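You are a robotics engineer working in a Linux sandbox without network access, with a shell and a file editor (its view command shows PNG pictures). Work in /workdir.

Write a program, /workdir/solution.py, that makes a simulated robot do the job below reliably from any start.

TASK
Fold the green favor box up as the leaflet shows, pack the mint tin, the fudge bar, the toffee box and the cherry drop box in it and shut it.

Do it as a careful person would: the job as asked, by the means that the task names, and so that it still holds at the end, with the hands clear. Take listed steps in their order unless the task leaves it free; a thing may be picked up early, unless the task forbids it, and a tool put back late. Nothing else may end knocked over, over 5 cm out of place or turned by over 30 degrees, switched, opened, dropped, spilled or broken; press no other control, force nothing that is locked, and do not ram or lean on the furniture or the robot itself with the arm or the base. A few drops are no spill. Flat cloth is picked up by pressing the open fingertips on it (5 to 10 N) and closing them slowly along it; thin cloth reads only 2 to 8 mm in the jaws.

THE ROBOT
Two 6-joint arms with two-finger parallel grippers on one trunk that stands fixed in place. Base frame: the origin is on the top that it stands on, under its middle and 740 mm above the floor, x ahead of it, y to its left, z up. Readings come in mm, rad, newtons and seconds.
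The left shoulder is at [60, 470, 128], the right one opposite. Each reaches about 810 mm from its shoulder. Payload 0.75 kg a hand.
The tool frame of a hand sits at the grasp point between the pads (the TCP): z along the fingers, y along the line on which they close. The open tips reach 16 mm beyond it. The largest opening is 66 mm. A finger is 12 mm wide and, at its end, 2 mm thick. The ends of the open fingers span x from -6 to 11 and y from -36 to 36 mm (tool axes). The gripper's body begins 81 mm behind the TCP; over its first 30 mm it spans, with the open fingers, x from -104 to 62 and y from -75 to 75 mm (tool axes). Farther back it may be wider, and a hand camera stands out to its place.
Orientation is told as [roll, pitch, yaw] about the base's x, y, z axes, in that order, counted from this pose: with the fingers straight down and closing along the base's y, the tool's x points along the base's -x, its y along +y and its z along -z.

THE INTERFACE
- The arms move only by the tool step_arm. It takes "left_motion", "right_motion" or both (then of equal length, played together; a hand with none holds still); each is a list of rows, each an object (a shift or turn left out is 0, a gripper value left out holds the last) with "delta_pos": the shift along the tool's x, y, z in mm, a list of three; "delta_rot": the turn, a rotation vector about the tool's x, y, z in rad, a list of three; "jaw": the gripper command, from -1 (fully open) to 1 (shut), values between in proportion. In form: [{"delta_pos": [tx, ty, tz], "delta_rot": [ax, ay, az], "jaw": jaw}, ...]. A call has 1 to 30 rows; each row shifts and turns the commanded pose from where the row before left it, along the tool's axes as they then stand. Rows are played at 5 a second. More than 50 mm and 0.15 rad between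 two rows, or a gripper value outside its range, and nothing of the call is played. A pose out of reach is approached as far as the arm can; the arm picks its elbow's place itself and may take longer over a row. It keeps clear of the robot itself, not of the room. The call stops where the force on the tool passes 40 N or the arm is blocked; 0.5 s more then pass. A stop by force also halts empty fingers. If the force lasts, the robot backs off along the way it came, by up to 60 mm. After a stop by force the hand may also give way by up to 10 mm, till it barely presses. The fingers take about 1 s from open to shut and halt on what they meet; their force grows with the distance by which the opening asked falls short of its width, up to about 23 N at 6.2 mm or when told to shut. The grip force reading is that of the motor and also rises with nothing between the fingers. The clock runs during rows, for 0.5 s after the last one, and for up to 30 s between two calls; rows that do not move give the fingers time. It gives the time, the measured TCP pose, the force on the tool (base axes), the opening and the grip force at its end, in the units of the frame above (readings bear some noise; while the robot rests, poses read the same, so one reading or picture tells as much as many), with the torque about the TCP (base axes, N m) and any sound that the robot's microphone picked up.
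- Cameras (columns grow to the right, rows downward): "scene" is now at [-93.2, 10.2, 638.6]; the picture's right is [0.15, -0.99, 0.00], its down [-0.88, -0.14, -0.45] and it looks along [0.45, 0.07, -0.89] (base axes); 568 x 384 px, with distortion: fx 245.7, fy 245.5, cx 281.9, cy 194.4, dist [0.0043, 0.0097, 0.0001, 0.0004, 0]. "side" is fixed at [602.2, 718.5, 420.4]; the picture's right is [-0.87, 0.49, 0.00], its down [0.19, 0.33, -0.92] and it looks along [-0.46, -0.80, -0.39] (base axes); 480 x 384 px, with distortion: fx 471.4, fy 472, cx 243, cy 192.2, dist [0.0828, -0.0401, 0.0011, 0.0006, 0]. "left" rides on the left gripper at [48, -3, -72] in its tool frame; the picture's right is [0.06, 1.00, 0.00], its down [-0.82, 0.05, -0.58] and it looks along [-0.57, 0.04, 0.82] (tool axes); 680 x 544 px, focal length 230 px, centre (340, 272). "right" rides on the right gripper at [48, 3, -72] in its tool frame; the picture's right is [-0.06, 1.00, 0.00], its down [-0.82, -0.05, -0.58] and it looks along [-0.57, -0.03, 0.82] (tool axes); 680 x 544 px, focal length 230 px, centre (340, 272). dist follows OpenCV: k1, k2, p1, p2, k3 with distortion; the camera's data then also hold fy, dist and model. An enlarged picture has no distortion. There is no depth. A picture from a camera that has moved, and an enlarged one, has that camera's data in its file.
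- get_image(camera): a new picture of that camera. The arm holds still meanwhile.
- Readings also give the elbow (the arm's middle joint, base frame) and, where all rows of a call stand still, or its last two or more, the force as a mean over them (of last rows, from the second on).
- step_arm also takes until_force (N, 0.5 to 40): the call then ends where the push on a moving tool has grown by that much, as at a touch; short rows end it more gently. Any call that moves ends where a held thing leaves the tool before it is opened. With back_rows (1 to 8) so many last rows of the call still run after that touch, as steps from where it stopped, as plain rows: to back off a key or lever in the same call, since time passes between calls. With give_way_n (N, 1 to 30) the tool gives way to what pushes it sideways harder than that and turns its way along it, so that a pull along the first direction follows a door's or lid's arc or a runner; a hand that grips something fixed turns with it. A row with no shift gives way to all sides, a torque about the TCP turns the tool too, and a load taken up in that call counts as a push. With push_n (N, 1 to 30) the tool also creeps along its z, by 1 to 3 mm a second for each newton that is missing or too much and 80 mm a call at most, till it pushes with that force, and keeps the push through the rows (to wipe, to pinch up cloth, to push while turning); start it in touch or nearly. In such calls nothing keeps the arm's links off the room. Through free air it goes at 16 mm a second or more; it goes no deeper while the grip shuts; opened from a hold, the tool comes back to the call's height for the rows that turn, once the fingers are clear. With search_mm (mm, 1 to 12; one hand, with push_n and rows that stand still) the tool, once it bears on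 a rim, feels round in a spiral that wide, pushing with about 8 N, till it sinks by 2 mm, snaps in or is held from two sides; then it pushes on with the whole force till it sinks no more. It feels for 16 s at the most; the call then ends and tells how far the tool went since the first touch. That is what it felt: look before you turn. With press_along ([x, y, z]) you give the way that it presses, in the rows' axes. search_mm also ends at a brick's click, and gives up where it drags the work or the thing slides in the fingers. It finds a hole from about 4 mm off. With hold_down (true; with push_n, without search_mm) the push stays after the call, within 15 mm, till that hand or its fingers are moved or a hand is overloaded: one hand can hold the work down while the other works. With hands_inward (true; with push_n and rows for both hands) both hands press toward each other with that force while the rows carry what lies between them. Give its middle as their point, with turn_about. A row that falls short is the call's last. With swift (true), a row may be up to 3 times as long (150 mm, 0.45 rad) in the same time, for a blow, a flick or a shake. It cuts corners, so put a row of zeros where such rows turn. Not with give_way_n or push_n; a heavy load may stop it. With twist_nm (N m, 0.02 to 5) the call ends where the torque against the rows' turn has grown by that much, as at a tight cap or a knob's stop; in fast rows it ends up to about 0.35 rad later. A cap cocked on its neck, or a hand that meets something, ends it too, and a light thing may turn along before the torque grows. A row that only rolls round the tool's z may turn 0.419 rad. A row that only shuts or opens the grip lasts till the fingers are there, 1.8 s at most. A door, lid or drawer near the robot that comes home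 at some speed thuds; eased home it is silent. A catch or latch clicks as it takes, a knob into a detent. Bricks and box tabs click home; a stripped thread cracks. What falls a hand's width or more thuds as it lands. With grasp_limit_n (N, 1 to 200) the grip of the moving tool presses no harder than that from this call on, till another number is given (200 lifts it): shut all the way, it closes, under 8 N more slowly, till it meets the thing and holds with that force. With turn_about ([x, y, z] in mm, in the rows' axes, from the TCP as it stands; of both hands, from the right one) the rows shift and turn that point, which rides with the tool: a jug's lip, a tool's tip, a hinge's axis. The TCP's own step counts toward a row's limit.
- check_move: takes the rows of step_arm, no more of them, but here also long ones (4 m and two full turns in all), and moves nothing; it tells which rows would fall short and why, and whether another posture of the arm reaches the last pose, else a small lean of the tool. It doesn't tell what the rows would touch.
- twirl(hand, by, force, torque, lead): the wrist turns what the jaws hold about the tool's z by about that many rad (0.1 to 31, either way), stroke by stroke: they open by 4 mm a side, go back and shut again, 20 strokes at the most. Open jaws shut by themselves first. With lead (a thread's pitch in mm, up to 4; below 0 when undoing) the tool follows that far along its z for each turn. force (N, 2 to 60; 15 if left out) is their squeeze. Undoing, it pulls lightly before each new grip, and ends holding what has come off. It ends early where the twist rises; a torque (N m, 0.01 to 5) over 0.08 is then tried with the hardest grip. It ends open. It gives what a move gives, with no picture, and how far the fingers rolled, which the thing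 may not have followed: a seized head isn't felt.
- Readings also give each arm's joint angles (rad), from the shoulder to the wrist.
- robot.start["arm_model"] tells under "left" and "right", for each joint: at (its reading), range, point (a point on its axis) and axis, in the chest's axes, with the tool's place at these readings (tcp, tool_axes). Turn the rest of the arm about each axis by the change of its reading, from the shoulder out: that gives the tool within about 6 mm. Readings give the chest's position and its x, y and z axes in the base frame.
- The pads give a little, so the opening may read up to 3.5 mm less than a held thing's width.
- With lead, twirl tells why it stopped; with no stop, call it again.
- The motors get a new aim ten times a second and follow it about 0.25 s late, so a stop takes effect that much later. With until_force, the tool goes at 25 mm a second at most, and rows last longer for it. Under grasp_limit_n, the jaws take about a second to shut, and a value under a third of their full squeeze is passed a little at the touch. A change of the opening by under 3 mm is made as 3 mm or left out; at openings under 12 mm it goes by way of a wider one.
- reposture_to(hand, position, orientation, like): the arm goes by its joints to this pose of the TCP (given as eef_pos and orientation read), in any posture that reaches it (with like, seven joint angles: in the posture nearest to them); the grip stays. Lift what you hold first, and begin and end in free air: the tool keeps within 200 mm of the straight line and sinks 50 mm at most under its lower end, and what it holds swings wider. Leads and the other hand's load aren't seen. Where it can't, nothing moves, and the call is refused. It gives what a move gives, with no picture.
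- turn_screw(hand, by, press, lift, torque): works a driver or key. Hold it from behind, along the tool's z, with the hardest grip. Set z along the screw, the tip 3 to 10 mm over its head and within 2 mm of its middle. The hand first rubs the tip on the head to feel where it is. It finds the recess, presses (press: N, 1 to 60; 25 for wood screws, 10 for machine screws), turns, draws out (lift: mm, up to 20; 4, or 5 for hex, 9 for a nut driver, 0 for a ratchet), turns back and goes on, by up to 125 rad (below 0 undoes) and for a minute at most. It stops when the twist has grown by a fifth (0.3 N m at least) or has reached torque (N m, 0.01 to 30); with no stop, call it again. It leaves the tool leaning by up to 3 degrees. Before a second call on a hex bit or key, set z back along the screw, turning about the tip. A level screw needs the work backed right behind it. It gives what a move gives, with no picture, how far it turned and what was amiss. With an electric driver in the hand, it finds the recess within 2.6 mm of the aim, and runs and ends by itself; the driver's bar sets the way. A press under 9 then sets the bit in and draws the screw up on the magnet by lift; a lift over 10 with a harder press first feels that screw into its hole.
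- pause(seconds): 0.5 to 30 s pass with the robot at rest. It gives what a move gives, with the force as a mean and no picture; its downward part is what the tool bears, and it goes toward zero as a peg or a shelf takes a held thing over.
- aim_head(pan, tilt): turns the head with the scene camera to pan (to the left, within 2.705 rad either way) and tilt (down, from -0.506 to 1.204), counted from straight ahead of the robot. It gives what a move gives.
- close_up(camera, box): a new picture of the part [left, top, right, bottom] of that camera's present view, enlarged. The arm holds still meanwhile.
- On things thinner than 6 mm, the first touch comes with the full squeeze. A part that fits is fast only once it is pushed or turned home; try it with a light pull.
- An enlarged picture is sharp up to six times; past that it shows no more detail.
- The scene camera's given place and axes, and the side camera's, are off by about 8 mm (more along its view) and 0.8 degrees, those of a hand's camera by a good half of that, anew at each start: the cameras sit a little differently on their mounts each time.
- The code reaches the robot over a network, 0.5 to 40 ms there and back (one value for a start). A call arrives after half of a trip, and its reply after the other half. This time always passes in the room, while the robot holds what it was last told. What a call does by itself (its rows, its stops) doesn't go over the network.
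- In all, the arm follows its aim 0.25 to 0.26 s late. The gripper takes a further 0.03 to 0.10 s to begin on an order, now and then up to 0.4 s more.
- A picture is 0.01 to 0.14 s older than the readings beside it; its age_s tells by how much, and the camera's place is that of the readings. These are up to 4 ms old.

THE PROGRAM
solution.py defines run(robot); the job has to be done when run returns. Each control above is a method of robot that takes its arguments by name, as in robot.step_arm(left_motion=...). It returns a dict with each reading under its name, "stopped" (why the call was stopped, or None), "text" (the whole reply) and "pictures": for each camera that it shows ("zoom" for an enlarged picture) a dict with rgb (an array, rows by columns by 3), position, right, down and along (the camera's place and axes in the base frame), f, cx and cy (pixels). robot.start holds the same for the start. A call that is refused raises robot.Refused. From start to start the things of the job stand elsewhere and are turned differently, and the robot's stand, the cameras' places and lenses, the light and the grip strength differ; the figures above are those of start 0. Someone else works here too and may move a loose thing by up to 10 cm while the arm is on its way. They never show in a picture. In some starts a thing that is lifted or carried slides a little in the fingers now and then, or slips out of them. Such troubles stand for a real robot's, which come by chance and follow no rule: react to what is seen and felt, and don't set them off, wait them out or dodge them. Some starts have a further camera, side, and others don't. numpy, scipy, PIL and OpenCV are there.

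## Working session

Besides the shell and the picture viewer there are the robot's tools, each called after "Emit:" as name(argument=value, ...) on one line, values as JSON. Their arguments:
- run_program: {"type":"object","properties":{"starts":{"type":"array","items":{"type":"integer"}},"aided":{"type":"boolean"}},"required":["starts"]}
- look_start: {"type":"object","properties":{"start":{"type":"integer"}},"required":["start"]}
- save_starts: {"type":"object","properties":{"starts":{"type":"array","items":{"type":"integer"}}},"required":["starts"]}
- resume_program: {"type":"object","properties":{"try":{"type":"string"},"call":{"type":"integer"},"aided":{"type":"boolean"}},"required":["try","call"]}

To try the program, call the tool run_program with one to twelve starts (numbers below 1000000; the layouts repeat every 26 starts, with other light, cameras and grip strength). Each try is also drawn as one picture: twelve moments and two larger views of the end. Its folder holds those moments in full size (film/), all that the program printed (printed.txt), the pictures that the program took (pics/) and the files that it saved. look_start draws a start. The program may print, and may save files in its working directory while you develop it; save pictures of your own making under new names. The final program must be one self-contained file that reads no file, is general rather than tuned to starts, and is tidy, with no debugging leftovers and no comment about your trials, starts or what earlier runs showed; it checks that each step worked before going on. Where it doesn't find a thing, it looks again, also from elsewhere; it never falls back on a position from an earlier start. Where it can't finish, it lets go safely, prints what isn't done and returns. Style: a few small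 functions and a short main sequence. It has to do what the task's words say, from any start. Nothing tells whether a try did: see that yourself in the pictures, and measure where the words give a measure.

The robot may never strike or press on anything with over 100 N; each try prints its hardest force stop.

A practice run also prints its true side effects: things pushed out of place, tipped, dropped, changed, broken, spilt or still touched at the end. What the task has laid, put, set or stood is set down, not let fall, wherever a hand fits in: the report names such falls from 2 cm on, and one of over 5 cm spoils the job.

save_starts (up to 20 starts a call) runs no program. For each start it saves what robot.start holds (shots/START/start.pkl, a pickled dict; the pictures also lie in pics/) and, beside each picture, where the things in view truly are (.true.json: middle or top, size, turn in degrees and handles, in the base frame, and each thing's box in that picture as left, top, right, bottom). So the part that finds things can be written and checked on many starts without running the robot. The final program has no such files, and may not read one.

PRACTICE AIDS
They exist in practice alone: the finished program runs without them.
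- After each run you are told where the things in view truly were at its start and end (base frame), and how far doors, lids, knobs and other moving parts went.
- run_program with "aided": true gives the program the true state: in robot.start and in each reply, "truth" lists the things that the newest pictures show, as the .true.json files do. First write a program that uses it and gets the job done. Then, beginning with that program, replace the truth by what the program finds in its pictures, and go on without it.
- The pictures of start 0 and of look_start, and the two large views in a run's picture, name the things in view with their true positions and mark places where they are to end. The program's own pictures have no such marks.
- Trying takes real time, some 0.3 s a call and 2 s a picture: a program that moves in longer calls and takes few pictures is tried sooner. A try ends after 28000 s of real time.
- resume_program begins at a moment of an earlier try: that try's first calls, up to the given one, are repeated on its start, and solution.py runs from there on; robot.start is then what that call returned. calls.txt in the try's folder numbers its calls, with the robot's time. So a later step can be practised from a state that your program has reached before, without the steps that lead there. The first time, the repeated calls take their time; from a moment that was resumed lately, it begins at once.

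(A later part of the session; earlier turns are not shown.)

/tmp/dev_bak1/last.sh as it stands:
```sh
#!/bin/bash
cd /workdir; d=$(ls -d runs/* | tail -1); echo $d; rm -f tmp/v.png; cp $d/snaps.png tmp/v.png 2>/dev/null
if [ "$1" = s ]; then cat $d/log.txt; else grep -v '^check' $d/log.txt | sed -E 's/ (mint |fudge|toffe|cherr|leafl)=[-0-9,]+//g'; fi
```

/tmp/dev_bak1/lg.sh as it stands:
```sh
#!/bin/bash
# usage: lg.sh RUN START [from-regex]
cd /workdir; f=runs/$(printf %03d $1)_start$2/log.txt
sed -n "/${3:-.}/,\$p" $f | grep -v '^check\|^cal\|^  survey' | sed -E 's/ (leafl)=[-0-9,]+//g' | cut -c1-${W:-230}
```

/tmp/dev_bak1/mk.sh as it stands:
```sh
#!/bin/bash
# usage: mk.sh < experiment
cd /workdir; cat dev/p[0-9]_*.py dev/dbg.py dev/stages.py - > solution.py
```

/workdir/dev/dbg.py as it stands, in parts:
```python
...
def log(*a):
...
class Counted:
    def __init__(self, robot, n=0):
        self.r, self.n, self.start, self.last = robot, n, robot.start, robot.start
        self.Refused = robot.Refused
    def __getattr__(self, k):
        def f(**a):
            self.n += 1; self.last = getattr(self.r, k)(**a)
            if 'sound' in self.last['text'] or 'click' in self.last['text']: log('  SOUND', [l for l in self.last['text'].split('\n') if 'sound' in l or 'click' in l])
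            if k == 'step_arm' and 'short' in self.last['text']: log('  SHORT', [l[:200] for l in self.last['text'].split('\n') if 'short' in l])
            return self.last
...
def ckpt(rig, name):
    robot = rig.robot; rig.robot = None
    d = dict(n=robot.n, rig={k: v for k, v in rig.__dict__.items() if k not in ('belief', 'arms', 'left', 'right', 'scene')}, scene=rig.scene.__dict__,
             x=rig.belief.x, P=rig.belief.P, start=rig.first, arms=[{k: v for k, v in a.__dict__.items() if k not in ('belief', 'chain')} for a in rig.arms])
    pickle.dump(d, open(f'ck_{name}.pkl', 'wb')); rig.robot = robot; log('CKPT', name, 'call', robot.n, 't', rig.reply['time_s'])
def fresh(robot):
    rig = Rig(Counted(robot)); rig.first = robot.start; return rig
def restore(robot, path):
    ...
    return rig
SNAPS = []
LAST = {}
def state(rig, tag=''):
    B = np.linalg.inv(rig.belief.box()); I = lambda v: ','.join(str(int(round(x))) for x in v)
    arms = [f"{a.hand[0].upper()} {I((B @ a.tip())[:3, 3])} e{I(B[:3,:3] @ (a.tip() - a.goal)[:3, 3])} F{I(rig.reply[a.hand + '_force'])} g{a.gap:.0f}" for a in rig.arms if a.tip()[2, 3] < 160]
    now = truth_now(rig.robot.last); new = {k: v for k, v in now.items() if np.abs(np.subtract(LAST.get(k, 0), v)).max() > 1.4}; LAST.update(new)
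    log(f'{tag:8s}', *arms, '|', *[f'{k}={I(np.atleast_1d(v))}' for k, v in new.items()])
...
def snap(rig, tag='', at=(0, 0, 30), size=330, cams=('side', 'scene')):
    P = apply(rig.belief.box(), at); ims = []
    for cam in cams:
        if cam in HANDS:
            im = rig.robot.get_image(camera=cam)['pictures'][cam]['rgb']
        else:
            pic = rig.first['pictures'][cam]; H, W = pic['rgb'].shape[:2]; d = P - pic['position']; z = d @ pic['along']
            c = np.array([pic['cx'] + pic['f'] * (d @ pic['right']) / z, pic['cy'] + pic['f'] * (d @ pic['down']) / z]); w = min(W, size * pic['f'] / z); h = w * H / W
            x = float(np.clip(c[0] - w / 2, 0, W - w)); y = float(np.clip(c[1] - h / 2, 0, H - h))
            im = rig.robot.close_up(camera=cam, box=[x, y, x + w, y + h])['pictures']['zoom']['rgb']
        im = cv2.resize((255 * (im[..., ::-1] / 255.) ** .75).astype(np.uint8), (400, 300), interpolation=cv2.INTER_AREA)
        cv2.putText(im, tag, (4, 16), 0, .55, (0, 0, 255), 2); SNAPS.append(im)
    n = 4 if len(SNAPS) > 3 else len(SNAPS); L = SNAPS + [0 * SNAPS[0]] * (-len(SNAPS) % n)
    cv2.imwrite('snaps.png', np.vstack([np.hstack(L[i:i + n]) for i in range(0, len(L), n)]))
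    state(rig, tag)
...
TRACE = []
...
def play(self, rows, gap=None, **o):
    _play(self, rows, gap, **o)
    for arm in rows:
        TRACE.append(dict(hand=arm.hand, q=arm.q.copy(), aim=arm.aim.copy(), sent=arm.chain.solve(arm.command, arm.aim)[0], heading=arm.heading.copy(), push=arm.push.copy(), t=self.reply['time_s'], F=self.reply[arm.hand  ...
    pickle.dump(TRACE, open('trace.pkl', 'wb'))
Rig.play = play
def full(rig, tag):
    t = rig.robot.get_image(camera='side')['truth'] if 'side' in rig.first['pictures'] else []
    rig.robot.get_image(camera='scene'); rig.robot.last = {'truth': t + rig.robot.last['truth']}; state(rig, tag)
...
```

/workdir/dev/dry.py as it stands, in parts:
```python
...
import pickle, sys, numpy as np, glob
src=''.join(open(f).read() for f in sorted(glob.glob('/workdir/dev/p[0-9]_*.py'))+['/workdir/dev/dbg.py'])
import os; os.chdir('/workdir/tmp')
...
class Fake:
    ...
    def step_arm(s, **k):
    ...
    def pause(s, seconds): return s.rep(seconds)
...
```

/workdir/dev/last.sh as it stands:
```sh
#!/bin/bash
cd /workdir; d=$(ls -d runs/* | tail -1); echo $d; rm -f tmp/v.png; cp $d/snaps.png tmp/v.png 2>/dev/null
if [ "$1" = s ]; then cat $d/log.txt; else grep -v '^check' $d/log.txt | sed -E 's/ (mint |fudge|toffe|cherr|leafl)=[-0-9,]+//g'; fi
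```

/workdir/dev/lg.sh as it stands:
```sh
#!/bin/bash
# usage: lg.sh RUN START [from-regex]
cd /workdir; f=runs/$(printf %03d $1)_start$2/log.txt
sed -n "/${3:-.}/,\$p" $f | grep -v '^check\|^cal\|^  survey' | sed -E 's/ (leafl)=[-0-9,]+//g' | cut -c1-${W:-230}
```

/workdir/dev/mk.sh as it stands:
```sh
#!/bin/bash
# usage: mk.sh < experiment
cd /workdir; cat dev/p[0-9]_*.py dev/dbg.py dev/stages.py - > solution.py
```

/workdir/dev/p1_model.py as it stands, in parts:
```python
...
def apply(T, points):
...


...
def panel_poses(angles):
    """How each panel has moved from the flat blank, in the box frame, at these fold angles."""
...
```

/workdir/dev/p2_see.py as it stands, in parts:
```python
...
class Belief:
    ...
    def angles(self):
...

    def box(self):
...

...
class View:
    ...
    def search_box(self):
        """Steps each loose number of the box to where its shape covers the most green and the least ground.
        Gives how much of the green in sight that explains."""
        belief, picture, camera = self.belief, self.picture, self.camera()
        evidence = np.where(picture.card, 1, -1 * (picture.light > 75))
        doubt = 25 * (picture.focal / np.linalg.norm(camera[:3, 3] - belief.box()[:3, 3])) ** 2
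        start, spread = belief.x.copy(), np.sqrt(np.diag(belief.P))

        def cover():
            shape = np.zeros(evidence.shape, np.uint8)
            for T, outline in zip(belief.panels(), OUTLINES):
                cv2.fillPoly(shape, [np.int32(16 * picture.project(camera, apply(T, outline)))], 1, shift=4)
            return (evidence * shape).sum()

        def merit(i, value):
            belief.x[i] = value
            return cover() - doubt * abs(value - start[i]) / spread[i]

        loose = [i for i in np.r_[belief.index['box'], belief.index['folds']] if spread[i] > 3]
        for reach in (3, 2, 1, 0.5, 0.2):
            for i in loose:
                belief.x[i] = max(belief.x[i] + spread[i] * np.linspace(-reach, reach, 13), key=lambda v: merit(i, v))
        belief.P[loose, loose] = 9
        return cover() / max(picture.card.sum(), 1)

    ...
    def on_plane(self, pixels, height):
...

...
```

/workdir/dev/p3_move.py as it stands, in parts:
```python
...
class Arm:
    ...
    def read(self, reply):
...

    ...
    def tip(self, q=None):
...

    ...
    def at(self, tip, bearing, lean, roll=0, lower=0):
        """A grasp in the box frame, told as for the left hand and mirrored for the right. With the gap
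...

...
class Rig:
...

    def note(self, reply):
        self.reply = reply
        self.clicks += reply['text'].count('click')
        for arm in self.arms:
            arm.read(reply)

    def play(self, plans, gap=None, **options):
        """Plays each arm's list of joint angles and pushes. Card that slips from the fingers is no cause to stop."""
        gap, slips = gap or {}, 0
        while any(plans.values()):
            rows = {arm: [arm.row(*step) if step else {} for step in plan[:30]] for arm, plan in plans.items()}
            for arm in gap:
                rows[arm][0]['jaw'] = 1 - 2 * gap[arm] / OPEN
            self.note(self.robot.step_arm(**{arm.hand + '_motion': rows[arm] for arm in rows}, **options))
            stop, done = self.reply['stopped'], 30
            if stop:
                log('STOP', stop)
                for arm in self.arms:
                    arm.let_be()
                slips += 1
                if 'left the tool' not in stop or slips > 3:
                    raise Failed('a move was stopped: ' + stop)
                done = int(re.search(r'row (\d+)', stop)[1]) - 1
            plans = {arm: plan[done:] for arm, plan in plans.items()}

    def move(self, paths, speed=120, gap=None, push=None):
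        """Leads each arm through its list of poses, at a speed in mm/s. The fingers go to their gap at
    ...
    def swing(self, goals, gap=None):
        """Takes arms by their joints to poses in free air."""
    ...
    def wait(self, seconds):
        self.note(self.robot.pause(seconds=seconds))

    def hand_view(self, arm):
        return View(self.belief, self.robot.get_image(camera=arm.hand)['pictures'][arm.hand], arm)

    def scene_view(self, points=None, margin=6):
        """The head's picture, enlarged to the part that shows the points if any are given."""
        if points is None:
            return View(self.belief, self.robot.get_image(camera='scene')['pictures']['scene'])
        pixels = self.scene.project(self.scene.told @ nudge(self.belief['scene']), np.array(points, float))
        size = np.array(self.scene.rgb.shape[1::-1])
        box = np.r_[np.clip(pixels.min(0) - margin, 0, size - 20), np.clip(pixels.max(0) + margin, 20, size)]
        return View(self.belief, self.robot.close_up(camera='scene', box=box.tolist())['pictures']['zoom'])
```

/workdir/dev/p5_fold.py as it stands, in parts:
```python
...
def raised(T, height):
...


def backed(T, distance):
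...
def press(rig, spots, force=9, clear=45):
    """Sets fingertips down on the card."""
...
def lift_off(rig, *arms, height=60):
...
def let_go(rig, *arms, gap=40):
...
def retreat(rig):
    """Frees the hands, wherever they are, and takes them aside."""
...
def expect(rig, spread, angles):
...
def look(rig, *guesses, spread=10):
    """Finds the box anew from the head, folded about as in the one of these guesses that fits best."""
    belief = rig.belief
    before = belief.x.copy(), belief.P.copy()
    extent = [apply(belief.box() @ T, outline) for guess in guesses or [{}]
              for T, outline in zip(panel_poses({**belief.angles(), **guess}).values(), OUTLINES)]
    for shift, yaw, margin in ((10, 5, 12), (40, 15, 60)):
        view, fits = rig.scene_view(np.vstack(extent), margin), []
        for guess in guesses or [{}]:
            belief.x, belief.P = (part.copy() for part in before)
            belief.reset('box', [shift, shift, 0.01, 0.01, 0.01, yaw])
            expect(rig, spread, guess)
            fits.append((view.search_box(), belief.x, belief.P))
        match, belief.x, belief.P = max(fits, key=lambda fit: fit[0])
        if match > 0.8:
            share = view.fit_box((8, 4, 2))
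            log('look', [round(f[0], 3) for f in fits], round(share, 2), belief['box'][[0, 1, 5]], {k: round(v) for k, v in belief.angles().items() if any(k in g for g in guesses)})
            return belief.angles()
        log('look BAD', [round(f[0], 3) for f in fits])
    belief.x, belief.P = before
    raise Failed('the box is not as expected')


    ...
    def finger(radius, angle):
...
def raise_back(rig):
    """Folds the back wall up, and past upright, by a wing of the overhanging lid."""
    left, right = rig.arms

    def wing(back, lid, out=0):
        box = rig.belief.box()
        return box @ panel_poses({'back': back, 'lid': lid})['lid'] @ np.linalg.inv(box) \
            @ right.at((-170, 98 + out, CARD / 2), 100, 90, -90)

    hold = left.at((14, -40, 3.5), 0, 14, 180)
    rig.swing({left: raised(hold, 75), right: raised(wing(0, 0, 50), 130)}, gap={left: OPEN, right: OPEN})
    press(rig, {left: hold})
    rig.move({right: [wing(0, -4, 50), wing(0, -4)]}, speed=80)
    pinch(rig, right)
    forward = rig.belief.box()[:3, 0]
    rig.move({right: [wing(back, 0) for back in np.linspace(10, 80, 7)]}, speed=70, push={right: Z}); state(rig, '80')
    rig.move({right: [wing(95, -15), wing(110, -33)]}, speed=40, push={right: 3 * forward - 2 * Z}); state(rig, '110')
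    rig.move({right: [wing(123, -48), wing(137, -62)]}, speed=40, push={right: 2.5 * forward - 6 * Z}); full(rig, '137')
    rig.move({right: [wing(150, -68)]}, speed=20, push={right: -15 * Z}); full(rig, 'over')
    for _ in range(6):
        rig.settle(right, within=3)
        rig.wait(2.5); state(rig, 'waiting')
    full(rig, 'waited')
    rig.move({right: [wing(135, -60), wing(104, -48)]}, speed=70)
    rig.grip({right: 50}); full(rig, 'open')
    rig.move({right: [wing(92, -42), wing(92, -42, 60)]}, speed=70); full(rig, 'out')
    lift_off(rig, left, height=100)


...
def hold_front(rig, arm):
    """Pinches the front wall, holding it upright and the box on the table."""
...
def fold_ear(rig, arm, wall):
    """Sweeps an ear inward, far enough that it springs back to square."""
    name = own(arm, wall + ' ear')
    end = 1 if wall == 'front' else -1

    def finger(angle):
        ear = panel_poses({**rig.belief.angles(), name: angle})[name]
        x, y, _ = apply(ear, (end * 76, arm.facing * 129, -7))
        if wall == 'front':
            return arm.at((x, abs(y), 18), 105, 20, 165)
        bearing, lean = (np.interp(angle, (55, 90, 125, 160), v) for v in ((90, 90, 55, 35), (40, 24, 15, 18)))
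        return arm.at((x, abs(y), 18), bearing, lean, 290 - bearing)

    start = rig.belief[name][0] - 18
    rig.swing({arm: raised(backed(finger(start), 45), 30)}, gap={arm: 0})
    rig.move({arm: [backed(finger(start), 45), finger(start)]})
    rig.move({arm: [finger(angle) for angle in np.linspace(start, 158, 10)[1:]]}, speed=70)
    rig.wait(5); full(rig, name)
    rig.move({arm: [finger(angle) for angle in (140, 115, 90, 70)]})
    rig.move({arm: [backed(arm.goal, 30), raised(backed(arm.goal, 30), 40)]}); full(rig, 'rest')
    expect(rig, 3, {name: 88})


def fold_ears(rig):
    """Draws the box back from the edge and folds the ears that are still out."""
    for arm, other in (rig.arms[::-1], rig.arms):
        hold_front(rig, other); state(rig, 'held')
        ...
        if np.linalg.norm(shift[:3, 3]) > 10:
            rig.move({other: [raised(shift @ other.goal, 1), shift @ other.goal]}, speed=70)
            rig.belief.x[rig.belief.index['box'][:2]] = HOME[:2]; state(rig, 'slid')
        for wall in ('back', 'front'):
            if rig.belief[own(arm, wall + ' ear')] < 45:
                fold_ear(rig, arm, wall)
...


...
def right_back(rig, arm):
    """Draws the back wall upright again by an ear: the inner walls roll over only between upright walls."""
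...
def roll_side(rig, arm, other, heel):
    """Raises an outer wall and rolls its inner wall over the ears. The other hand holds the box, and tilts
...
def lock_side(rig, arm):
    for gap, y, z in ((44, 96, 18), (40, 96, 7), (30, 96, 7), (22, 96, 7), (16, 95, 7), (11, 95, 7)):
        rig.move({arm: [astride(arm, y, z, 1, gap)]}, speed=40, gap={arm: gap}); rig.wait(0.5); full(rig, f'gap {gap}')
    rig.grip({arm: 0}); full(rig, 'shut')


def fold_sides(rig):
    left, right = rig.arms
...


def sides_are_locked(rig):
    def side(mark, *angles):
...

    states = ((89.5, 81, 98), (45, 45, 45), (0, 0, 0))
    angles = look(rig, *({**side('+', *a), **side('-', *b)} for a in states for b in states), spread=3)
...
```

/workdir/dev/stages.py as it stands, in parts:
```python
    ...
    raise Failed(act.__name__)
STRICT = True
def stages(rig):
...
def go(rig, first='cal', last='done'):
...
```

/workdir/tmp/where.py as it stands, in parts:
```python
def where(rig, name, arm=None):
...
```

```bash
cd /workdir; cat > dev/sum.sh <<'E'
#!/bin/bash
# usage: sum.sh RUN [pattern]
cd /workdir; for d in runs/$(printf %03d $1)_start*; do echo "== $d"; grep -E "${2:-TROUBLE|NOT DONE|BAD|ALL|Error|Failed|^clicks|SHORT}" $d/log.txt | cut -c1-${W:-260}; done
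E
chmod +x dev/sum.sh; dev/sum.sh 52 '^look|TROUBLE|NOT DONE|ALL|Error|Failed|^clicks|SOUND|^pinch'; dev/lg.sh 52 4 'CKPT turned'
```

```text
== runs/052_start0
look [np.float64(0.868)] 0.75 [224.9  27.5   9.7] {}
look [np.float64(0.972)] 0.72 [300.6   5.6   5.3] {}
look [np.float64(0.983)] 0.72 [313.9   0.9   2.5] {}
look [np.float64(0.986)] 0.75 [317.1  -0.9   1. ] {}
look [np.float64(0.984)] 0.76 [317.2  -1.1   0.9] {}
look [np.float64(0.97)] 0.79 [317.2  -1.4   0.9] {}
look [np.float64(0.979), np.float64(0.98), np.float64(0.976)] 0.74 [313.7  -2.3  -1. ] {'front': 84, 'front ear+': -1, 'front ear-': -2}
pinch [2.0]
look [np.float64(0.969)] 0.56 [ 314.     3.5 -179.4] {}
pinch [2.0]
look [np.float64(0.966), np.float64(0.93), np.float64(0.919)] 0.57 [ 315.2    1.1 -183.3] {'back': 85, 'lid': -35, 'back ear+': -46, 'back ear-': -46}
look [np.float64(0.974)] 0.71 [ 229.5   -1.  -183. ] {'back': 83, 'lid': -48}
look [np.float64(0.975)] 0.73 [ 229.5   -0.9 -183. ] {'front ear+': 88, 'back ear+': 90, 'front ear-': 90, 'back ear-': 92}
  SOUND ['heard: click, click']
  SOUND ['heard: click, click']
look [np.float64(0.985), np.float64(0.907), np.float64(0.823), np.float64(0.905), np.float64(0.831), np.float64(0.748), np.float64(0.818), np.float64(0.74), np.float64(0.658)] 0.68 [ 233.    -0.7 -182.1] {'outer+': 90, 'top+': 81, 'inner+': 98, 'outer-': 91, '
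clicks 4
look [np.float64(0.846)] 0.58 [ 235.4   -0.7 -182.6] {'lid': -39, 'tuck': 1, 'wing+': -1, 'wing-': -15}
pinch [2.0]
pinch [2.0]
pinch [2.0]
look [np.float64(0.865)] 0.53 [ 240.    -1.1 -185.5] {'lid': 91, 'tuck': 88, 'wing+': 88, 'wing-': 88}
   ALL {'front': 89, 'front ear-': 90, 'front ear+': 90, 'wing+': 88, 'back': 90, 'lid': 91, 'back ear+': 90, 'outer+': 90, 'back ear-': 90, 'inner-': 97, 'top-': 82, 'outer-': 90, 'top+': 80, 'inner+': 99, 'tuck flap': 89, 'wing-': 88}
== runs/052_start20
look [np.float64(0.816)] 0.82 [169.1   9.4  -8.7] {}
look [np.float64(0.875)] 0.74 [215.5   0.5  -2.1] {}
look [np.float64(0.88)] 0.7 [224.    0.1  -0.6] {}
look [np.float64(0.89)] 0.74 [225.8   0.1  -0.3] {}
look [np.float64(0.822)] 0.74 [226.   -1.2  -0.3] {}
look [np.float64(0.883), np.float64(0.883), np.float64(0.881)] 0.77 [223.7  -1.   -1.4] {'front': 93, 'front ear+': -33, 'front ear-': -32}
pinch [2.0]
look [np.float64(0.968)] 0.51 [ 223.     2.9 -179.2] {}
pinch [2.2]
look [np.float64(0.965), np.float64(0.929), np.float64(0.903)] 0.58 [ 228.5    1.  -182.6] {'back': 91, 'lid': -43, 'back ear+': -45, 'back ear-': -45}
look [np.float64(0.976)] 0.7 [ 228.4    3.1 -182.5] {'back': 84, 'lid': -44}
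look [np.float64(0.973)] 0.69 [ 228.4    3.  -182.5] {'front ear+': 88, 'back ear+': 96, 'front ear-': 92, 'back ear-': 95}
look [np.float64(0.981), np.float64(0.902), np.float64(0.814), np.float64(0.9), np.float64(0.825), np.float64(0.737), np.float64(0.809), np.float64(0.732), np.float64(0.644)] 0.63 [ 227.3    3.4 -182. ] {'outer+': 89, 'top+': 81, 'inner+': 98, 'outer-': 91, 't
clicks 0
look [np.float64(0.837)] 0.59 [ 232.1    2.9 -181.3] {'lid': -42, 'tuck': 6, 'wing+': -4, 'wing-': 1}
pinch [2.0]
pinch [2.0]
pinch [2.2]
look [np.float64(0.843)] 0.53 [ 234.9    8.8 -184.3] {'lid': 90, 'tuck': 88, 'wing+': 88, 'wing-': 88}
   ALL {'front': 84, 'front ear-': 90, 'front ear+': 91, 'back': 91, 'lid': 91, 'wing+': 88, 'back ear+': 90, 'back ear-': 90, 'outer+': 89, 'inner-': 100, 'top-': 79, 'outer-': 90, 'top+': 79, 'inner+': 100, 'tuck flap': 89, 'wing-': 87}
== runs/052_start4
look [np.float64(0.802)] 0.79 [171.   -4.6 -16.5] {}
look [np.float64(0.895)] 0.73 [241.   -2.   -7.7] {}
look [np.float64(0.908)] 0.71 [256.2   0.2  -3. ] {}
look [np.float64(0.914)] 0.73 [257.4   0.4  -2.7] {}
look [np.float64(0.858)] 0.76 [257.6  -0.7  -2.8] {}
look [np.float64(0.909), np.float64(0.909), np.float64(0.908)] 0.73 [255.4  -1.9  -4.1] {'front': 89, 'front ear+': -18, 'front ear-': -18}
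pinch [2.0]
look [np.float64(0.967)] 0.72 [ 256.1    3.1 -178.8] {}
pinch [2.0]
look [np.float64(0.958), np.float64(0.921), np.float64(0.896)] 0.64 [ 261.9    0.7 -182.3] {'back': 91, 'lid': -42, 'back ear+': -43, 'back ear-': -44}
look [np.float64(0.953)] 0.73 [ 230.8    1.6 -182.3] {'back': 83, 'lid': -47}
look [np.float64(0.958)] 0.73 [ 230.9    1.5 -182.3] {'front ear+': 88, 'back ear+': -44, 'front ear-': 91, 'back ear-': 92}
NOT DONE fold_ears
    raise Failed(act.__name__)
<run_path>.Failed: fold_ears
CKPT turned call 132 t 177.4
pinch [2.0]
80       L 14,40,4 e0,0,0 F0,-2,12 g66 R -75,99,115 e-1,1,-1 F9,4,-6 g2 | box=264,-1,2,-181,0 front=87 back=76 lid=4
110      L 14,40,4 e0,0,0 F0,0,14 g66 R -48,98,117 e2,0,4 F10,3,1 g4 | wing+=-3 back=96 lid=-5
137      L 14,40,4 e0,0,0 F1,0,16 g66 R -31,97,107 e0,-1,8 F3,-2,13 g3 | back=130 lid=-51
over     L 14,40,4 e0,0,0 F1,-2,15 g66 R -18,96,93 e-1,-2,3 F3,10,19 g2 | back=145 back ear+=-21 lid=-62
waiting  L 13,40,4 e-1,0,1 F2,-3,14 g66 R -14,97,82 e3,-1,-8 F0,14,14 g2 | back ear+=-68 back=158 lid=-78
waiting  L 11,39,4 e-3,-1,0 F1,-2,16 g66 R -17,101,78 e0,3,-12 F1,4,15 g2 | box=268,-4,2,-184,0 front=83 back ear+=-77 back=161 lid=-83
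waiting  L 11,39,4 e-3,-1,0 F1,-3,16 g66 R -18,101,78 e-1,3,-12 F-4,4,14 g3 | wing+=-5
waiting  L 11,39,4 e-3,-1,0 F1,-2,15 g66 R -18,101,78 e-1,3,-12 F-4,0,14 g3 |
waiting  L 11,39,4 e-3,-1,0 F2,-3,15 g66 R -19,101,78 e-2,3,-12 F-1,6,15 g3 | lid=-85
waiting  L 11,39,4 e-3,-1,0 F1,-3,15 g66 R -19,101,78 e-3,3,-12 F-3,1,14 g3 |
waited   L 11,39,4 e-3,-1,0 F1,-3,15 g66 R -19,101,78 e-3,3,-12 F-3,1,14 g3 |
open     L 9,37,4 e-5,-3,0 F1,0,17 g65 R -80,100,106 e-3,2,1 F-2,-2,2 g50 | box=268,-2,2,-183,0 wing+=-1 back=91 back ear+=-44 lid=-44
out      L 9,37,4 e-5,-3,0 F0,1,17 g65 R -92,158,102 e1,0,0 F4,2,-4 g50 |
look [np.float64(0.958), np.float64(0.921), np.float64(0.896)] 0.64 [ 261.9    0.7 -182.3] {'back': 91, 'lid': -42, 'back ear+': -43, 'back ear-': -44}
## back  | back ear-=-44
CKPT back call 193 t 253.6
held     L 54,-49,27 e-1,-1,-1 F4,-8,0 g2 | front=88 back=90
slid     L 50,-50,27 e-5,-2,-1 F2,-1,8 g2 | box=243,-1,2,-182,0
  CLOSE {('r', 'wing+'): (-2, 'f+', '20/24')}
back ear+ L 51,-50,27 e-4,-2,-1 F2,-1,8 g2 R -33,57,19 e-2,0,1 F-2,-4,1 g0 | front=86 back=85
rest     L 51,-50,27 e-4,-2,-1 F1,1,8 g2 R -20,129,83 e-1,1,0 F0,0,-5 g0 |
front ear+ L 51,-50,27 e-4,-2,-1 F1,-1,6 g2 R 28,56,18 e-4,-1,0 F-1,-4,1 g0 | front ear+=161
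rest     L 51,-50,27 e-4,-2,-1 F2,0,7 g2 R 17,123,86 e-1,1,-1 F-1,0,-4 g0 | front ear+=94
let go   L 55,-67,93 e-3,-1,-2 F0,0,-4 g40 R 17,122,87 e-2,1,1 F0,1,-3 g0 |
held     L 54,-66,97 e-4,0,1 F1,-2,-2 g40 R 54,47,30 e-2,-1,2 F3,7,1 g2 | box=238,0,2,-183,0
  CLOSE {('l', 'wing-'): (-7, 'f-', '10/12')}
back ear- L -32,-57,18 e-1,0,0 F-1,5,0 g0 R 55,48,31 e0,0,4 F0,2,0 g2 | box=236,-2,3,-183,1 back ear-=148 lid=-50
rest     L -21,-130,84 e-2,-2,1 F-1,0,-5 g0 R 55,48,32 e0,0,4 F1,3,-1 g2 | back ear-=86
front ear- L 28,-57,18 e-4,0,0 F0,5,1 g0 R 54,48,33 e-1,0,5 F0,1,-1 g2 | front ear-=155 back=83
rest     L 15,-123,85 e-3,-2,-1 F0,0,-4 g0 R 54,48,33 e-1,0,5 F0,2,-2 g2 | front ear-=91
let go   L 15,-122,86 e-3,-1,0 F1,0,-4 g0 R 56,67,96 e-3,0,0 F0,0,-4 g40 |
look [np.float64(0.953)] 0.73 [ 230.8    1.6 -182.3] {'back': 83, 'lid': -47}
look [np.float64(0.958)] 0.73 [ 230.9    1.5 -182.3] {'front ear+': 88, 'back ear+': -44, 'front ear-': 91, 'back ear-': 92}
NOT DONE fold_ears
Traceback (most recent call last):
  File "solution.py", line 1461, in run
    try: experiment(robot)
         ~~~~~~~~~~^^^^^^^
  File "solution.py", line 1554, in experiment
    go(fresh(robot))
    ~~^^^^^^^^^^^^^^
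  File "solution.py", line 1551, in go
    f(); full(rig, '## ' + f.__name__); ckpt(rig, f.__name__)
    ~^^
  File "solution.py", line 1539, in ears
    def ears(): carry_out(rig, fold_ears, ears_are_in)
                ~~~~~~~~~^^^^^^^^^^^^^^^^^^^^^^^^^^^^^
  File "solution.py", line 1529, in carry_out
    raise Failed(act.__name__)
<run_path>.Failed: fold_ears
```

```bash
cd /workdir; for s in 0 4 20; do d=runs/052_start$s; stat -c '%y %n' $d/ck_cal.pkl $d/log.txt $d/film.png | cut -c12-19,36-; ls $d/pics | wc -l; done; nproc; W=200 dev/lg.sh 52 20 'CKPT ears' | sed '/CKPT sides/q' | grep -v '^look'
```

```text
00:07:42 runs/052_start0/ck_cal.pkl
00:34:55 runs/052_start0/log.txt
00:00:00 runs/052_start0/film.png
472
00:07:41 runs/052_start4/ck_cal.pkl
00:21:36 runs/052_start4/log.txt
00:00:00 runs/052_start4/film.png
160
00:07:39 runs/052_start20/ck_cal.pkl
00:33:37 runs/052_start20/log.txt
00:00:00 runs/052_start20/film.png
446
2
CKPT ears call 226 t 315.4
ear      L -29,-92,25 e1,-2,-2 F-1,-3,3 g2 R 55,49,27 e0,1,-1 F2,6,1 g2 | box=220,4,2,-181,0
upright  L -25,-92,21 e0,-2,-1 F0,1,9 g2 R 56,49,27 e1,1,-1 F2,5,0 g2 |
righted  L 5,-91,85 e1,-1,0 F0,0,-4 g40 R 56,49,28 e1,1,0 F0,4,0 g2 |
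lifted   L 11,-221,8 e-1,1,1 F0,0,-4 g0 R 54,52,43 e-1,1,-3 F3,7,-1 g2 | box=222,1,16,-183,7 front=82 outer+=2 back=91
up       L 12,-102,71 e0,-1,-1 F-3,6,1 g48 R 55,49,26 e0,1,-2 F-2,-7,3 g2 | box=222,2,2,-183,0 inner-=6 top-=7 front=88 outer-=90 back ear-=90
down     L 11,-74,39 e-1,-1,2 F-2,6,2 g48 R 55,48,26 e0,0,-2 F-1,-6,2 g2 | top-=99 inner-=11
gap 44   L 11,-74,20 e-1,0,2 F-2,5,2 g44 R 55,48,26 e0,0,-2 F-1,-5,4 g2 | inner-=37
gap 40   L 11,-78,7 e-1,-2,-1 F-1,-3,4 g41 R 55,48,26 e0,0,-2 F0,-3,3 g2 | inner-=49 front ear-=90
gap 30   L 13,-82,5 e1,-1,-2 F2,-8,-3 g29 R 55,47,27 e0,-1,-1 F0,-1,2 g2 | box=221,5,2,-182,1 inner-=61
STOP stopped in row 1 (left hand): the held thing left the tool; the commanded pose is now the measured one
gap 22   L 12,-84,7 e0,1,0 F-3,5,0 g22 R 55,47,27 e0,0,0 F0,0,0 g2 | inner-=87 outer-=89 top-=78
STOP stopped in row 1 (left hand): the held thing left the tool; the commanded pose is now the measured one
gap 16   L 11,-87,8 e-1,0,1 F1,0,-2 g15 R 55,47,27 e0,0,0 F1,-1,1 g2 | inner-=101 top-=72
STOP stopped in row 1 (left hand): the held thing left the tool; the commanded pose is now the measured one
gap 11   L 12,-90,7 e0,-1,0 F0,6,-4 g8 R 55,47,27 e0,0,0 F0,0,1 g2 | inner-=109
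shut     L 12,-90,7 e0,-1,0 F0,5,-1 g8 R 55,47,27 e0,0,0 F-1,-2,2 g2 |
lifted   L 13,-91,10 e1,-1,-1 F2,-6,-2 g8 R 12,222,6 e0,0,-1 F-2,0,-5 g0 | box=220,6,15,-183,5
up       L 12,-91,5 e0,-2,-2 F-1,5,3 g8 R 13,101,72 e1,0,0 F-3,-7,1 g48 | box=221,5,4,-183,1 outer-=90 inner-=106 top+=7 inner+=5 top-=74 outer+=90 back ear+=90
down     L 12,-91,5 e0,-1,-2 F-1,5,3 g8 R 13,73,39 e1,-1,1 F-3,-6,2 g48 | box=221,5,2,-183,0 top+=99 inner+=11
gap 44   L 12,-91,5 e0,-1,-2 F0,4,4 g8 R 13,72,20 e1,-2,1 F-2,-6,2 g44 | inner+=37
gap 40   L 12,-90,5 e0,-1,-2 F0,4,3 g8 R 12,76,7 e0,0,-1 F1,2,4 g39 | inner+=49
gap 30   L 13,-89,5 e1,1,-2 F-2,1,3 g8 R 14,81,5 e2,0,-2 F3,10,-3 g31 | box=220,3,2,-183,0 inner+=59
STOP stopped in row 1 (right hand): the held thing left the tool; the commanded pose is now the measured one
gap 22   L 13,-89,5 e0,0,0 F1,-3,1 g8 R 12,84,8 e0,-1,1 F-2,-1,-4 g22 | inner-=105 inner+=84 outer+=89 top-=76 top+=81
STOP stopped in row 1 (right hand): the held thing left the tool; the commanded pose is now the measured one
gap 16   L 13,-89,5 e0,0,0 F1,0,2 g8 R 12,86,8 e0,-1,1 F-3,-7,-1 g17 | inner+=109 top+=70
gap 11   L 12,-89,5 e0,0,0 F0,0,0 g8 R 11,89,7 e-1,-1,0 F2,9,-2 g11 |
shut     L 12,-89,5 e0,0,0 F0,-1,1 g8 R 11,89,7 e-1,0,0 F2,8,0 g8 |
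clicks 0
## sides | top+=76 inner-=103 inner+=103
CKPT sides call 350 t 425.3
```

```bash
cd /workdir; python3 - <<'E'
import re
p='dev/p2_see.py'; s=open(p).read()
s=s.replace('''        evidence = np.where(picture.card, 1, -1 * (picture.light > 75))
''','''        pixels = np.indices(picture.card.shape)[::-1].reshape(2, -1).T
        off_leaflet = self.on_plane(pixels, 0)[:, 0].reshape(picture.card.shape) > -50
        evidence = np.where(picture.card, 1, -1 * (picture.light > 75)) * off_leaflet
''').replace("return cover() / max(picture.card.sum(), 1)","return cover() / max((evidence > 0).sum(), 1)")
open(p,'w').write(s)

p='dev/p3_move.py'; s=open(p).read()
a=s.index("    def note(self"); b=s.index("    def play(self")
s=s[:a]+'''    def call(self, control, **arguments):
        self.reply = getattr(self.robot, control)(**arguments)
        self.clicks += self.reply['text'].count('click')
        for arm in self.arms if control in ('step_arm', 'pause') else ():
            arm.read(self.reply)
        return self.reply

'''+s[b:]
s=s.replace("""            self.note(self.robot.step_arm(**{arm.hand + '_motion': rows[arm] for arm in rows}, **options))
            stop, done = self.reply['stopped'], 30
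""","""            stop = self.call('step_arm', **{arm.hand + '_motion': rows[arm] for arm in rows}, **options)['stopped']
            done = 30
""")
s=s.replace("self.note(self.robot.pause(seconds=seconds))","self.call('pause', seconds=seconds)")
s=s.replace("self.robot.get_image(camera=arm.hand)","self.call('get_image', camera=arm.hand)").replace("self.robot.get_image(camera='scene')","self.call('get_image', camera='scene')").replace("self.robot.close_up(camera='scene', box=box.tolist())","self.call('close_up', camera='scene', box=box.tolist())")
open(p,'w').write(s)

p='dev/p5_fold.py'; s=open(p).read()
s=s.replace("if match > 0.8:","if match > 0.7:").replace("[round(f[0], 3) for f in fits], round(share, 2)","np.array([f[0] * 100 for f in fits]), round(share, 2)").replace("[round(f[0], 3) for f in fits]","np.array([f[0] * 100 for f in fits])")
a=s.index("    rig.move({right: [wing(150, -68)]}"); b=s.index("    full(rig, 'waited')")
s=s[:a]+'''    force = 7
    for _ in range(8):
        rig.move({right: [wing(150, -68)]}, speed=20, push={right: -force * Z})
        rig.wait(2); state(rig, f'bear {force:.0f}')
        force = np.clip(force + 0.5 * (right.tip() - right.goal)[2, 3], 0, 18)
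'''+s[b:]
s=s.replace('''    def finger(angle):
        ear = panel_poses({**rig.belief.angles(), name: angle})[name]
        x, y, _ = apply(ear, (end * 76, arm.facing * 129, -7))''','''    def finger(angle, radius=39):
        ear = panel_poses({**rig.belief.angles(), name: angle})[name]
        x, y, _ = apply(ear, (end * 76, arm.facing * (90 + radius), -7))''')
s=s.replace('''    rig.swing({arm: raised(backed(finger(start), 45), 30)}, gap={arm: 0})
    rig.move({arm: [backed(finger(start), 45), finger(start)]})
''','''    outside = finger(start, 39 if wall == 'front' else 64)
    rig.swing({arm: raised(backed(outside, 45), 30)}, gap={arm: 0})
    rig.move({arm: [backed(outside, 45), outside, finger(start)]})
''')
s=s.replace('''HOME[:2]; state(rig, 'slid')
''','''HOME[:2]; state(rig, 'slid')
        look(rig)
''')
a=s.index("def fold_sides(rig)"); b=s.index("def sides_are_locked")
s=s[:a]+'''def press_sides(rig):
    """Presses on the rolled walls, so that their tabs click home."""
    spots = {arm: arm.at((6, 89, 56), 90, 0, 180) for arm in rig.arms}
    rig.swing({arm: raised(T, 40) for arm, T in spots.items()}, gap={arm: 44 for arm in rig.arms})
    look(rig); state(rig, 'above')
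    press(rig, {arm: arm.at((6, 89, 56), 90, 0, 180) for arm in rig.arms}, 8, clear=20); state(rig, 'pressed')
    lift_off(rig, *rig.arms, height=40); state(rig, 'lifted')


def fold_sides(rig):
    left, right = rig.arms
    hold_front(rig, right)
    right_back(rig, left)
    roll_side(rig, left, right, 205)
    lock_side(rig, left)
    let_go(rig, right)
    roll_side(rig, right, left, 95)
    lock_side(rig, right)
    let_go(rig, left, right, gap=30)
    expect(rig, 1, {panel + mark: angle for panel, angle in (('outer', 89.5), ('top', 81), ('inner', 98)) for mark in '+-'}); ckpt(rig, 'rolled')
    press_sides(rig)


'''+s[b:]
s=s.replace("rig.wait(0.5); full(rig, f'gap {gap}')","state(rig, f'gap {gap}')")
open(p,'w').write(s)
p='dev/dbg.py'; s=open(p).read()
s=s.replace("def full(rig, tag):\n","FULL = False\ndef full(rig, tag):\n    if not FULL and not tag.startswith('##'): return state(rig, tag)\n")
s=s.replace("    P = apply(rig.belief.box(), at); ims = []\n","    if not SNAP: return state(rig, tag)\n    P = apply(rig.belief.box(), at); ims = []\n").replace("SNAPS = []\n","SNAPS = []; SNAP = False\n")
s=s.replace("rig.reply[a.hand + '_force']","rig.robot.moved[a.hand + '_force']").replace("self.r, self.n, self.start, self.last = robot, n, robot.start, robot.start","self.r, self.n, self.start, self.last, self.moved = robot, n, robot.start, robot.start, robot.start")
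s=s.replace("            if 'sound' in self.last['text']","            if 'left_force' in self.last: self.moved = self.last\n            if 'sound' in self.last['text']")
s=s.replace("rig.reply['time_s'])\ndef fresh","robot.moved['time_s'])\ndef fresh")
s=s.replace("    pickle.dump(TRACE, open('trace.pkl', 'wb'))\n","    if len(TRACE) % 20 < 2: pickle.dump(TRACE, open('trace.pkl', 'wb'))\n")
open(p,'w').write(s)
E
grep -n "def lock_side" -A5 dev/p5_fold.py; sed -n 30,80p dev/dry.py; grep -n "CKPT" runs/052_start20/log.txt | head -20;  grep -n "" runs/052_start20/calls.txt | sed -n 335,350p | cut -c1-60
```

```text
304:def lock_side(rig, arm):
305-    for gap, y, z in ((44, 96, 18), (40, 96, 7), (30, 96, 7), (22, 96, 7), (16, 95, 7), (11, 95, 7)):
306-        rig.move({arm: [astride(arm, y, z, 1, gap)]}, speed=40, gap={arm: gap}); state(rig, f'gap {gap}')
307-    rig.grip({arm: 0}); full(rig, 'shut')
308-
309-
    if VERBOSE: print(f'{tag:10s} t{rig.reply["time_s"]:.0f}', *[f"{a.hand[0]} q{np.round(np.degrees(a.aim)).astype(int)}" for a in rig.arms])
def ckpt(*a): pass
TRAY = {'front':90,'back':90}
for m_ in '+-': TRAY.update({'front ear'+m_:90,'back ear'+m_:90,'outer'+m_:89.5,'top'+m_:81,'inner'+m_:98})
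def dry(box, angles={}, start=24):
    f=Fake(pickle.load(open(f'/workdir/shots/{start}/start.pkl','rb'))); rig=fresh(f); f.rig=rig
    rig.belief.x[rig.belief.index['box']]=box[0],box[1],0,0,0,box[2]; expect(rig,1,angles); return rig
exec(sys.stdin.read())
16:CKPT cal call 28 t 28.5
33:CKPT clear call 55 t 54.8
39:CKPT square call 74 t 76.6
44:CKPT front call 90 t 118.3
49:CKPT turned call 104 t 144.6
66:CKPT back call 169 t 221.7
84:CKPT ears call 226 t 315.4
116:CKPT sides call 350 t 425.3
160:CKPT packed call 484 t 571.5
173:CKPT flaps call 524 t 630.8
184:CKPT wings call 562 t 668.4
186:CKPT wings call 564 t 668.4
195:CKPT stop call 591 t 689.0
203:CKPT in call 611 t 698.0
210:CKPT done call 626 t 732.9
335:335 414.3 s pause
336:336 414.3 s get_image
337:337 414.3 s get_image
338:338 415.2 s step_arm
339:339 415.2 s get_image
340:340 415.2 s get_image
341:341 416.8 s step_arm
342:342 417.9 s step_arm
343:343 419.0 s step_arm
344:344 420.2 s step_arm
345:345 421.5 s step_arm
346:346 422.6 s step_arm
347:347 425.3 s step_arm
348:348 425.3 s close_up
349:349 426.5 s get_image
350:350 426.6 s get_image
```

```bash
cd /workdir; dev/mk.sh <<'E'
def experiment(robot):
    global SNAP; SNAP = True
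    rig = restore(robot, '/workdir/runs/052_start20/ck_sides.pkl')
    _state = state
    def st(rig, tag):
        globals()['state'] = _state
        snap(rig, tag, cams=('scene',)) if tag == 'pressed' else _state(rig, tag)
        globals()['state'] = st
    globals()['state'] = st
    press_sides(rig); retreat(rig); log(sides_are_locked(rig)); full(rig, '##')
E
```

```text
(no output)
```

Emit:
resume_program(try="052_start20", call=350, aided=true)

```text
start 20: the program ran to its end; ended at 445 s after 12 calls; force stops 0; side effects: none; picture: runs/053_start20/film.png
truly, at the start (base frame, mm): green favor box middle [162.0, 11.0, 2.0], turned 81.0 degrees; mint tin middle [122.0, -286.0, 9.0], turned -12.0 degrees; green favor box inside top [158.0, 11.0, 3.0], turned 81.0 degrees; fudge bar middle [245.0, -244.0, 9.0], turned -134.0 degrees; toffee box middle [2.0, 231.0, 9.0], turned -23.0 degrees; cherry drop box middle [134.0, 340.0, 9.0], turned -162.0 degrees; green favor box right front ear middle [258.0, 110.0, 2.0], turned to -0.0 degrees (shut 90.0, open 0.0); green favor box front wall middle [241.0, -2.0, 2.0], turned to 0.0 degrees (shut 90.0, open 0.0); green favor box left front ear middle [222.0, -114.0, 2.0], turned to -0.0 degrees (shut 90.0, open 0.0); green favor box right inner wall middle [190.0, 188.0, 2.0], turned to 0.0 degrees (shut 90.0, open 0.0); green favor box right wall top middle [186.0, 159.0, 2.0], turned to 0.0 degrees (shut 90.0, open 0.0); green favor box right outer wall middle [181.0, 129.0, 2.0], turned to -0.0 degrees (shut 90.0, open 0.0); green favor box left outer wall middle [143.0, -108.0, 2.0], turned to -0.0 degrees (shut 90.0, open 0.0); green favor box left wall top middle [139.0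, -137.0, 2.0], turned to 0.0 degrees (shut 90.0, open 0.0); green favor box left inner wall middle [134.0, -166.0, 2.0], turned to 0.0 degrees (shut 90.0, open 0.0); green favor box back wall middle [82.0, 23.0, 2.0], turned to -0.0 degrees (shut 90.0, open 0.0)
truly, at the end (base frame, mm): green favor box middle [221.0, 4.0, 2.0], turned -92.0 degrees; mint tin middle [122.0, -286.0, 9.0], turned -12.0 degrees; green favor box inside top [225.0, 4.0, 3.0], turned -92.0 degrees; fudge bar middle [241.0, -419.0, 9.0], turned 90.0 degrees; toffee box middle [2.0, 231.0, 9.0], turned -23.0 degrees; cherry drop box middle [134.0, 340.0, 9.0], turned -162.0 degrees; green favor box right lid wing middle [310.0, -101.0, 91.0], turned to -1.3 degrees (shut 90.0, open 0.0); green favor box left lid wing middle [318.0, 101.0, 92.0], turned to 0.2 degrees (shut 90.0, open 0.0); green favor box left wall top middle [225.0, 94.0, 55.0], turned to 87.3 degrees (shut 90.0, open 0.0); green favor box right wall top middle [217.0, -86.0, 55.0], turned to 88.9 degrees (shut 90.0, open 0.0); green favor box left outer wall middle [225.0, 97.0, 28.0], turned to 89.5 degrees (shut 90.0, open 0.0); green favor box left inner wall middle [225.0, 90.0, 29.0], turned to 92.7 degrees (shut 90.0, open 0.0); green favor box right outer wall middle [217.0, -90.0, 28.0], turned to 89.5 degrees (shut 90.0, open 0.0); green favor box right inner wall middle [217.0, -83.0, 29.0], turned to 91.2 degrees (shut 90.0, open 0.0); green favor box right front ear middle [186.0, -85.0, 27.0], turned to 89.5 degrees (shut 90.0, open 0.0); green favor box tuck flap middle [367.0, -3.0, 143.0], turned to -0.0 degrees (shut 90.0, open 0.0)
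truly, parts that move: green favor box right front ear turns from 90 (shut) to 0 (open) degrees: -0 at the start, -61.8 to 155.7 on the way, 89.5 at the end; green favor box front wall turns from 90 (shut) to 0 (open) degrees: 0 at the start, 0 to 155.8 on the way, 87 at the end; green favor box left front ear turns from 90 (shut) to 0 (open) degrees: -0 at the start, -61.8 to 156.8 on the way, 89.5 at the end; green favor box right inner wall turns from 90 (shut) to 0 (open) degrees: 0 at the start, 0 to 109.3 on the way, 91.2 at the end; green favor box right wall top turns from 90 (shut) to 0 (open) degrees: 0 at the start, 0 to 99.2 on the way, 88.9 at the end; green favor box right outer wall turns from 90 (shut) to 0 (open) degrees: -0 at the start, -0 to 90.5 on the way, 89.5 at the end; green favor box left outer wall turns from 90 (shut) to 0 (open) degrees: -0 at the start, -0 to 90.5 on the way, 89.5 at the end; green favor box left wall top turns from 90 (shut) to 0 (open) degrees: 0 at the start, 0 to 99.3 on the way, 87.3 at the end
```

```bash
cd /workdir; dev/last.sh
```

```text
runs/053_start20
look [98.3] 0.66 [ 227.5    3.8 -182.1] {}
above    L 6,-88,95 e0,1,-1 F-2,5,-1 g44 R 6,88,98 e0,-1,2 F-3,-7,-1 g44 | box=221,4,2,-183,0 top-=76 top+=76 inner-=103 inner+=103 outer-=90 outer+=90 front ear-=90 front ear+=90 back ear-=90 back ear+=90
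  SOUND ['heard: click, click, click, click']
pressed  L 7,-88,56 e1,1,0 F0,-3,15 g44 R 6,88,58 e0,-1,2 F2,4,15 g44 | top+=88 top-=86 inner+=92 inner-=94
lifted   L 5,-89,106 e-1,0,0 F0,0,-3 g44 R 6,88,106 e0,-1,0 F0,-1,-4 g44 | inner-=93
look [97.9 90.4 81.5 90.1 82.6 73.7 80.8 73.3 64.4] 0.51 [ 227.6    3.2 -182. ] {'outer+': 90, 'top+': 81, 'inner+': 98, 'outer-': 91, 'top-': 81, 'inner-': 98}
clicks 4
True
##       |
```

```bash
cd /workdir; python3 - <<'E'
p='dev/p5_fold.py'; s=open(p).read()
s=s.replace("states = ((89.5, 81, 98),","states = ((90, 88, 92),").replace("(('outer', 89.5), ('top', 81), ('inner', 98))","(('outer', 90), ('top', 88), ('inner', 92))")
open(p,'w').write(s)
E
sed -i 's/^STRICT = True/STRICT = False/' dev/stages.py
dev/mk.sh <<'E'
def experiment(robot):
    go(fresh(robot))
E
```

```text
(no output)
```

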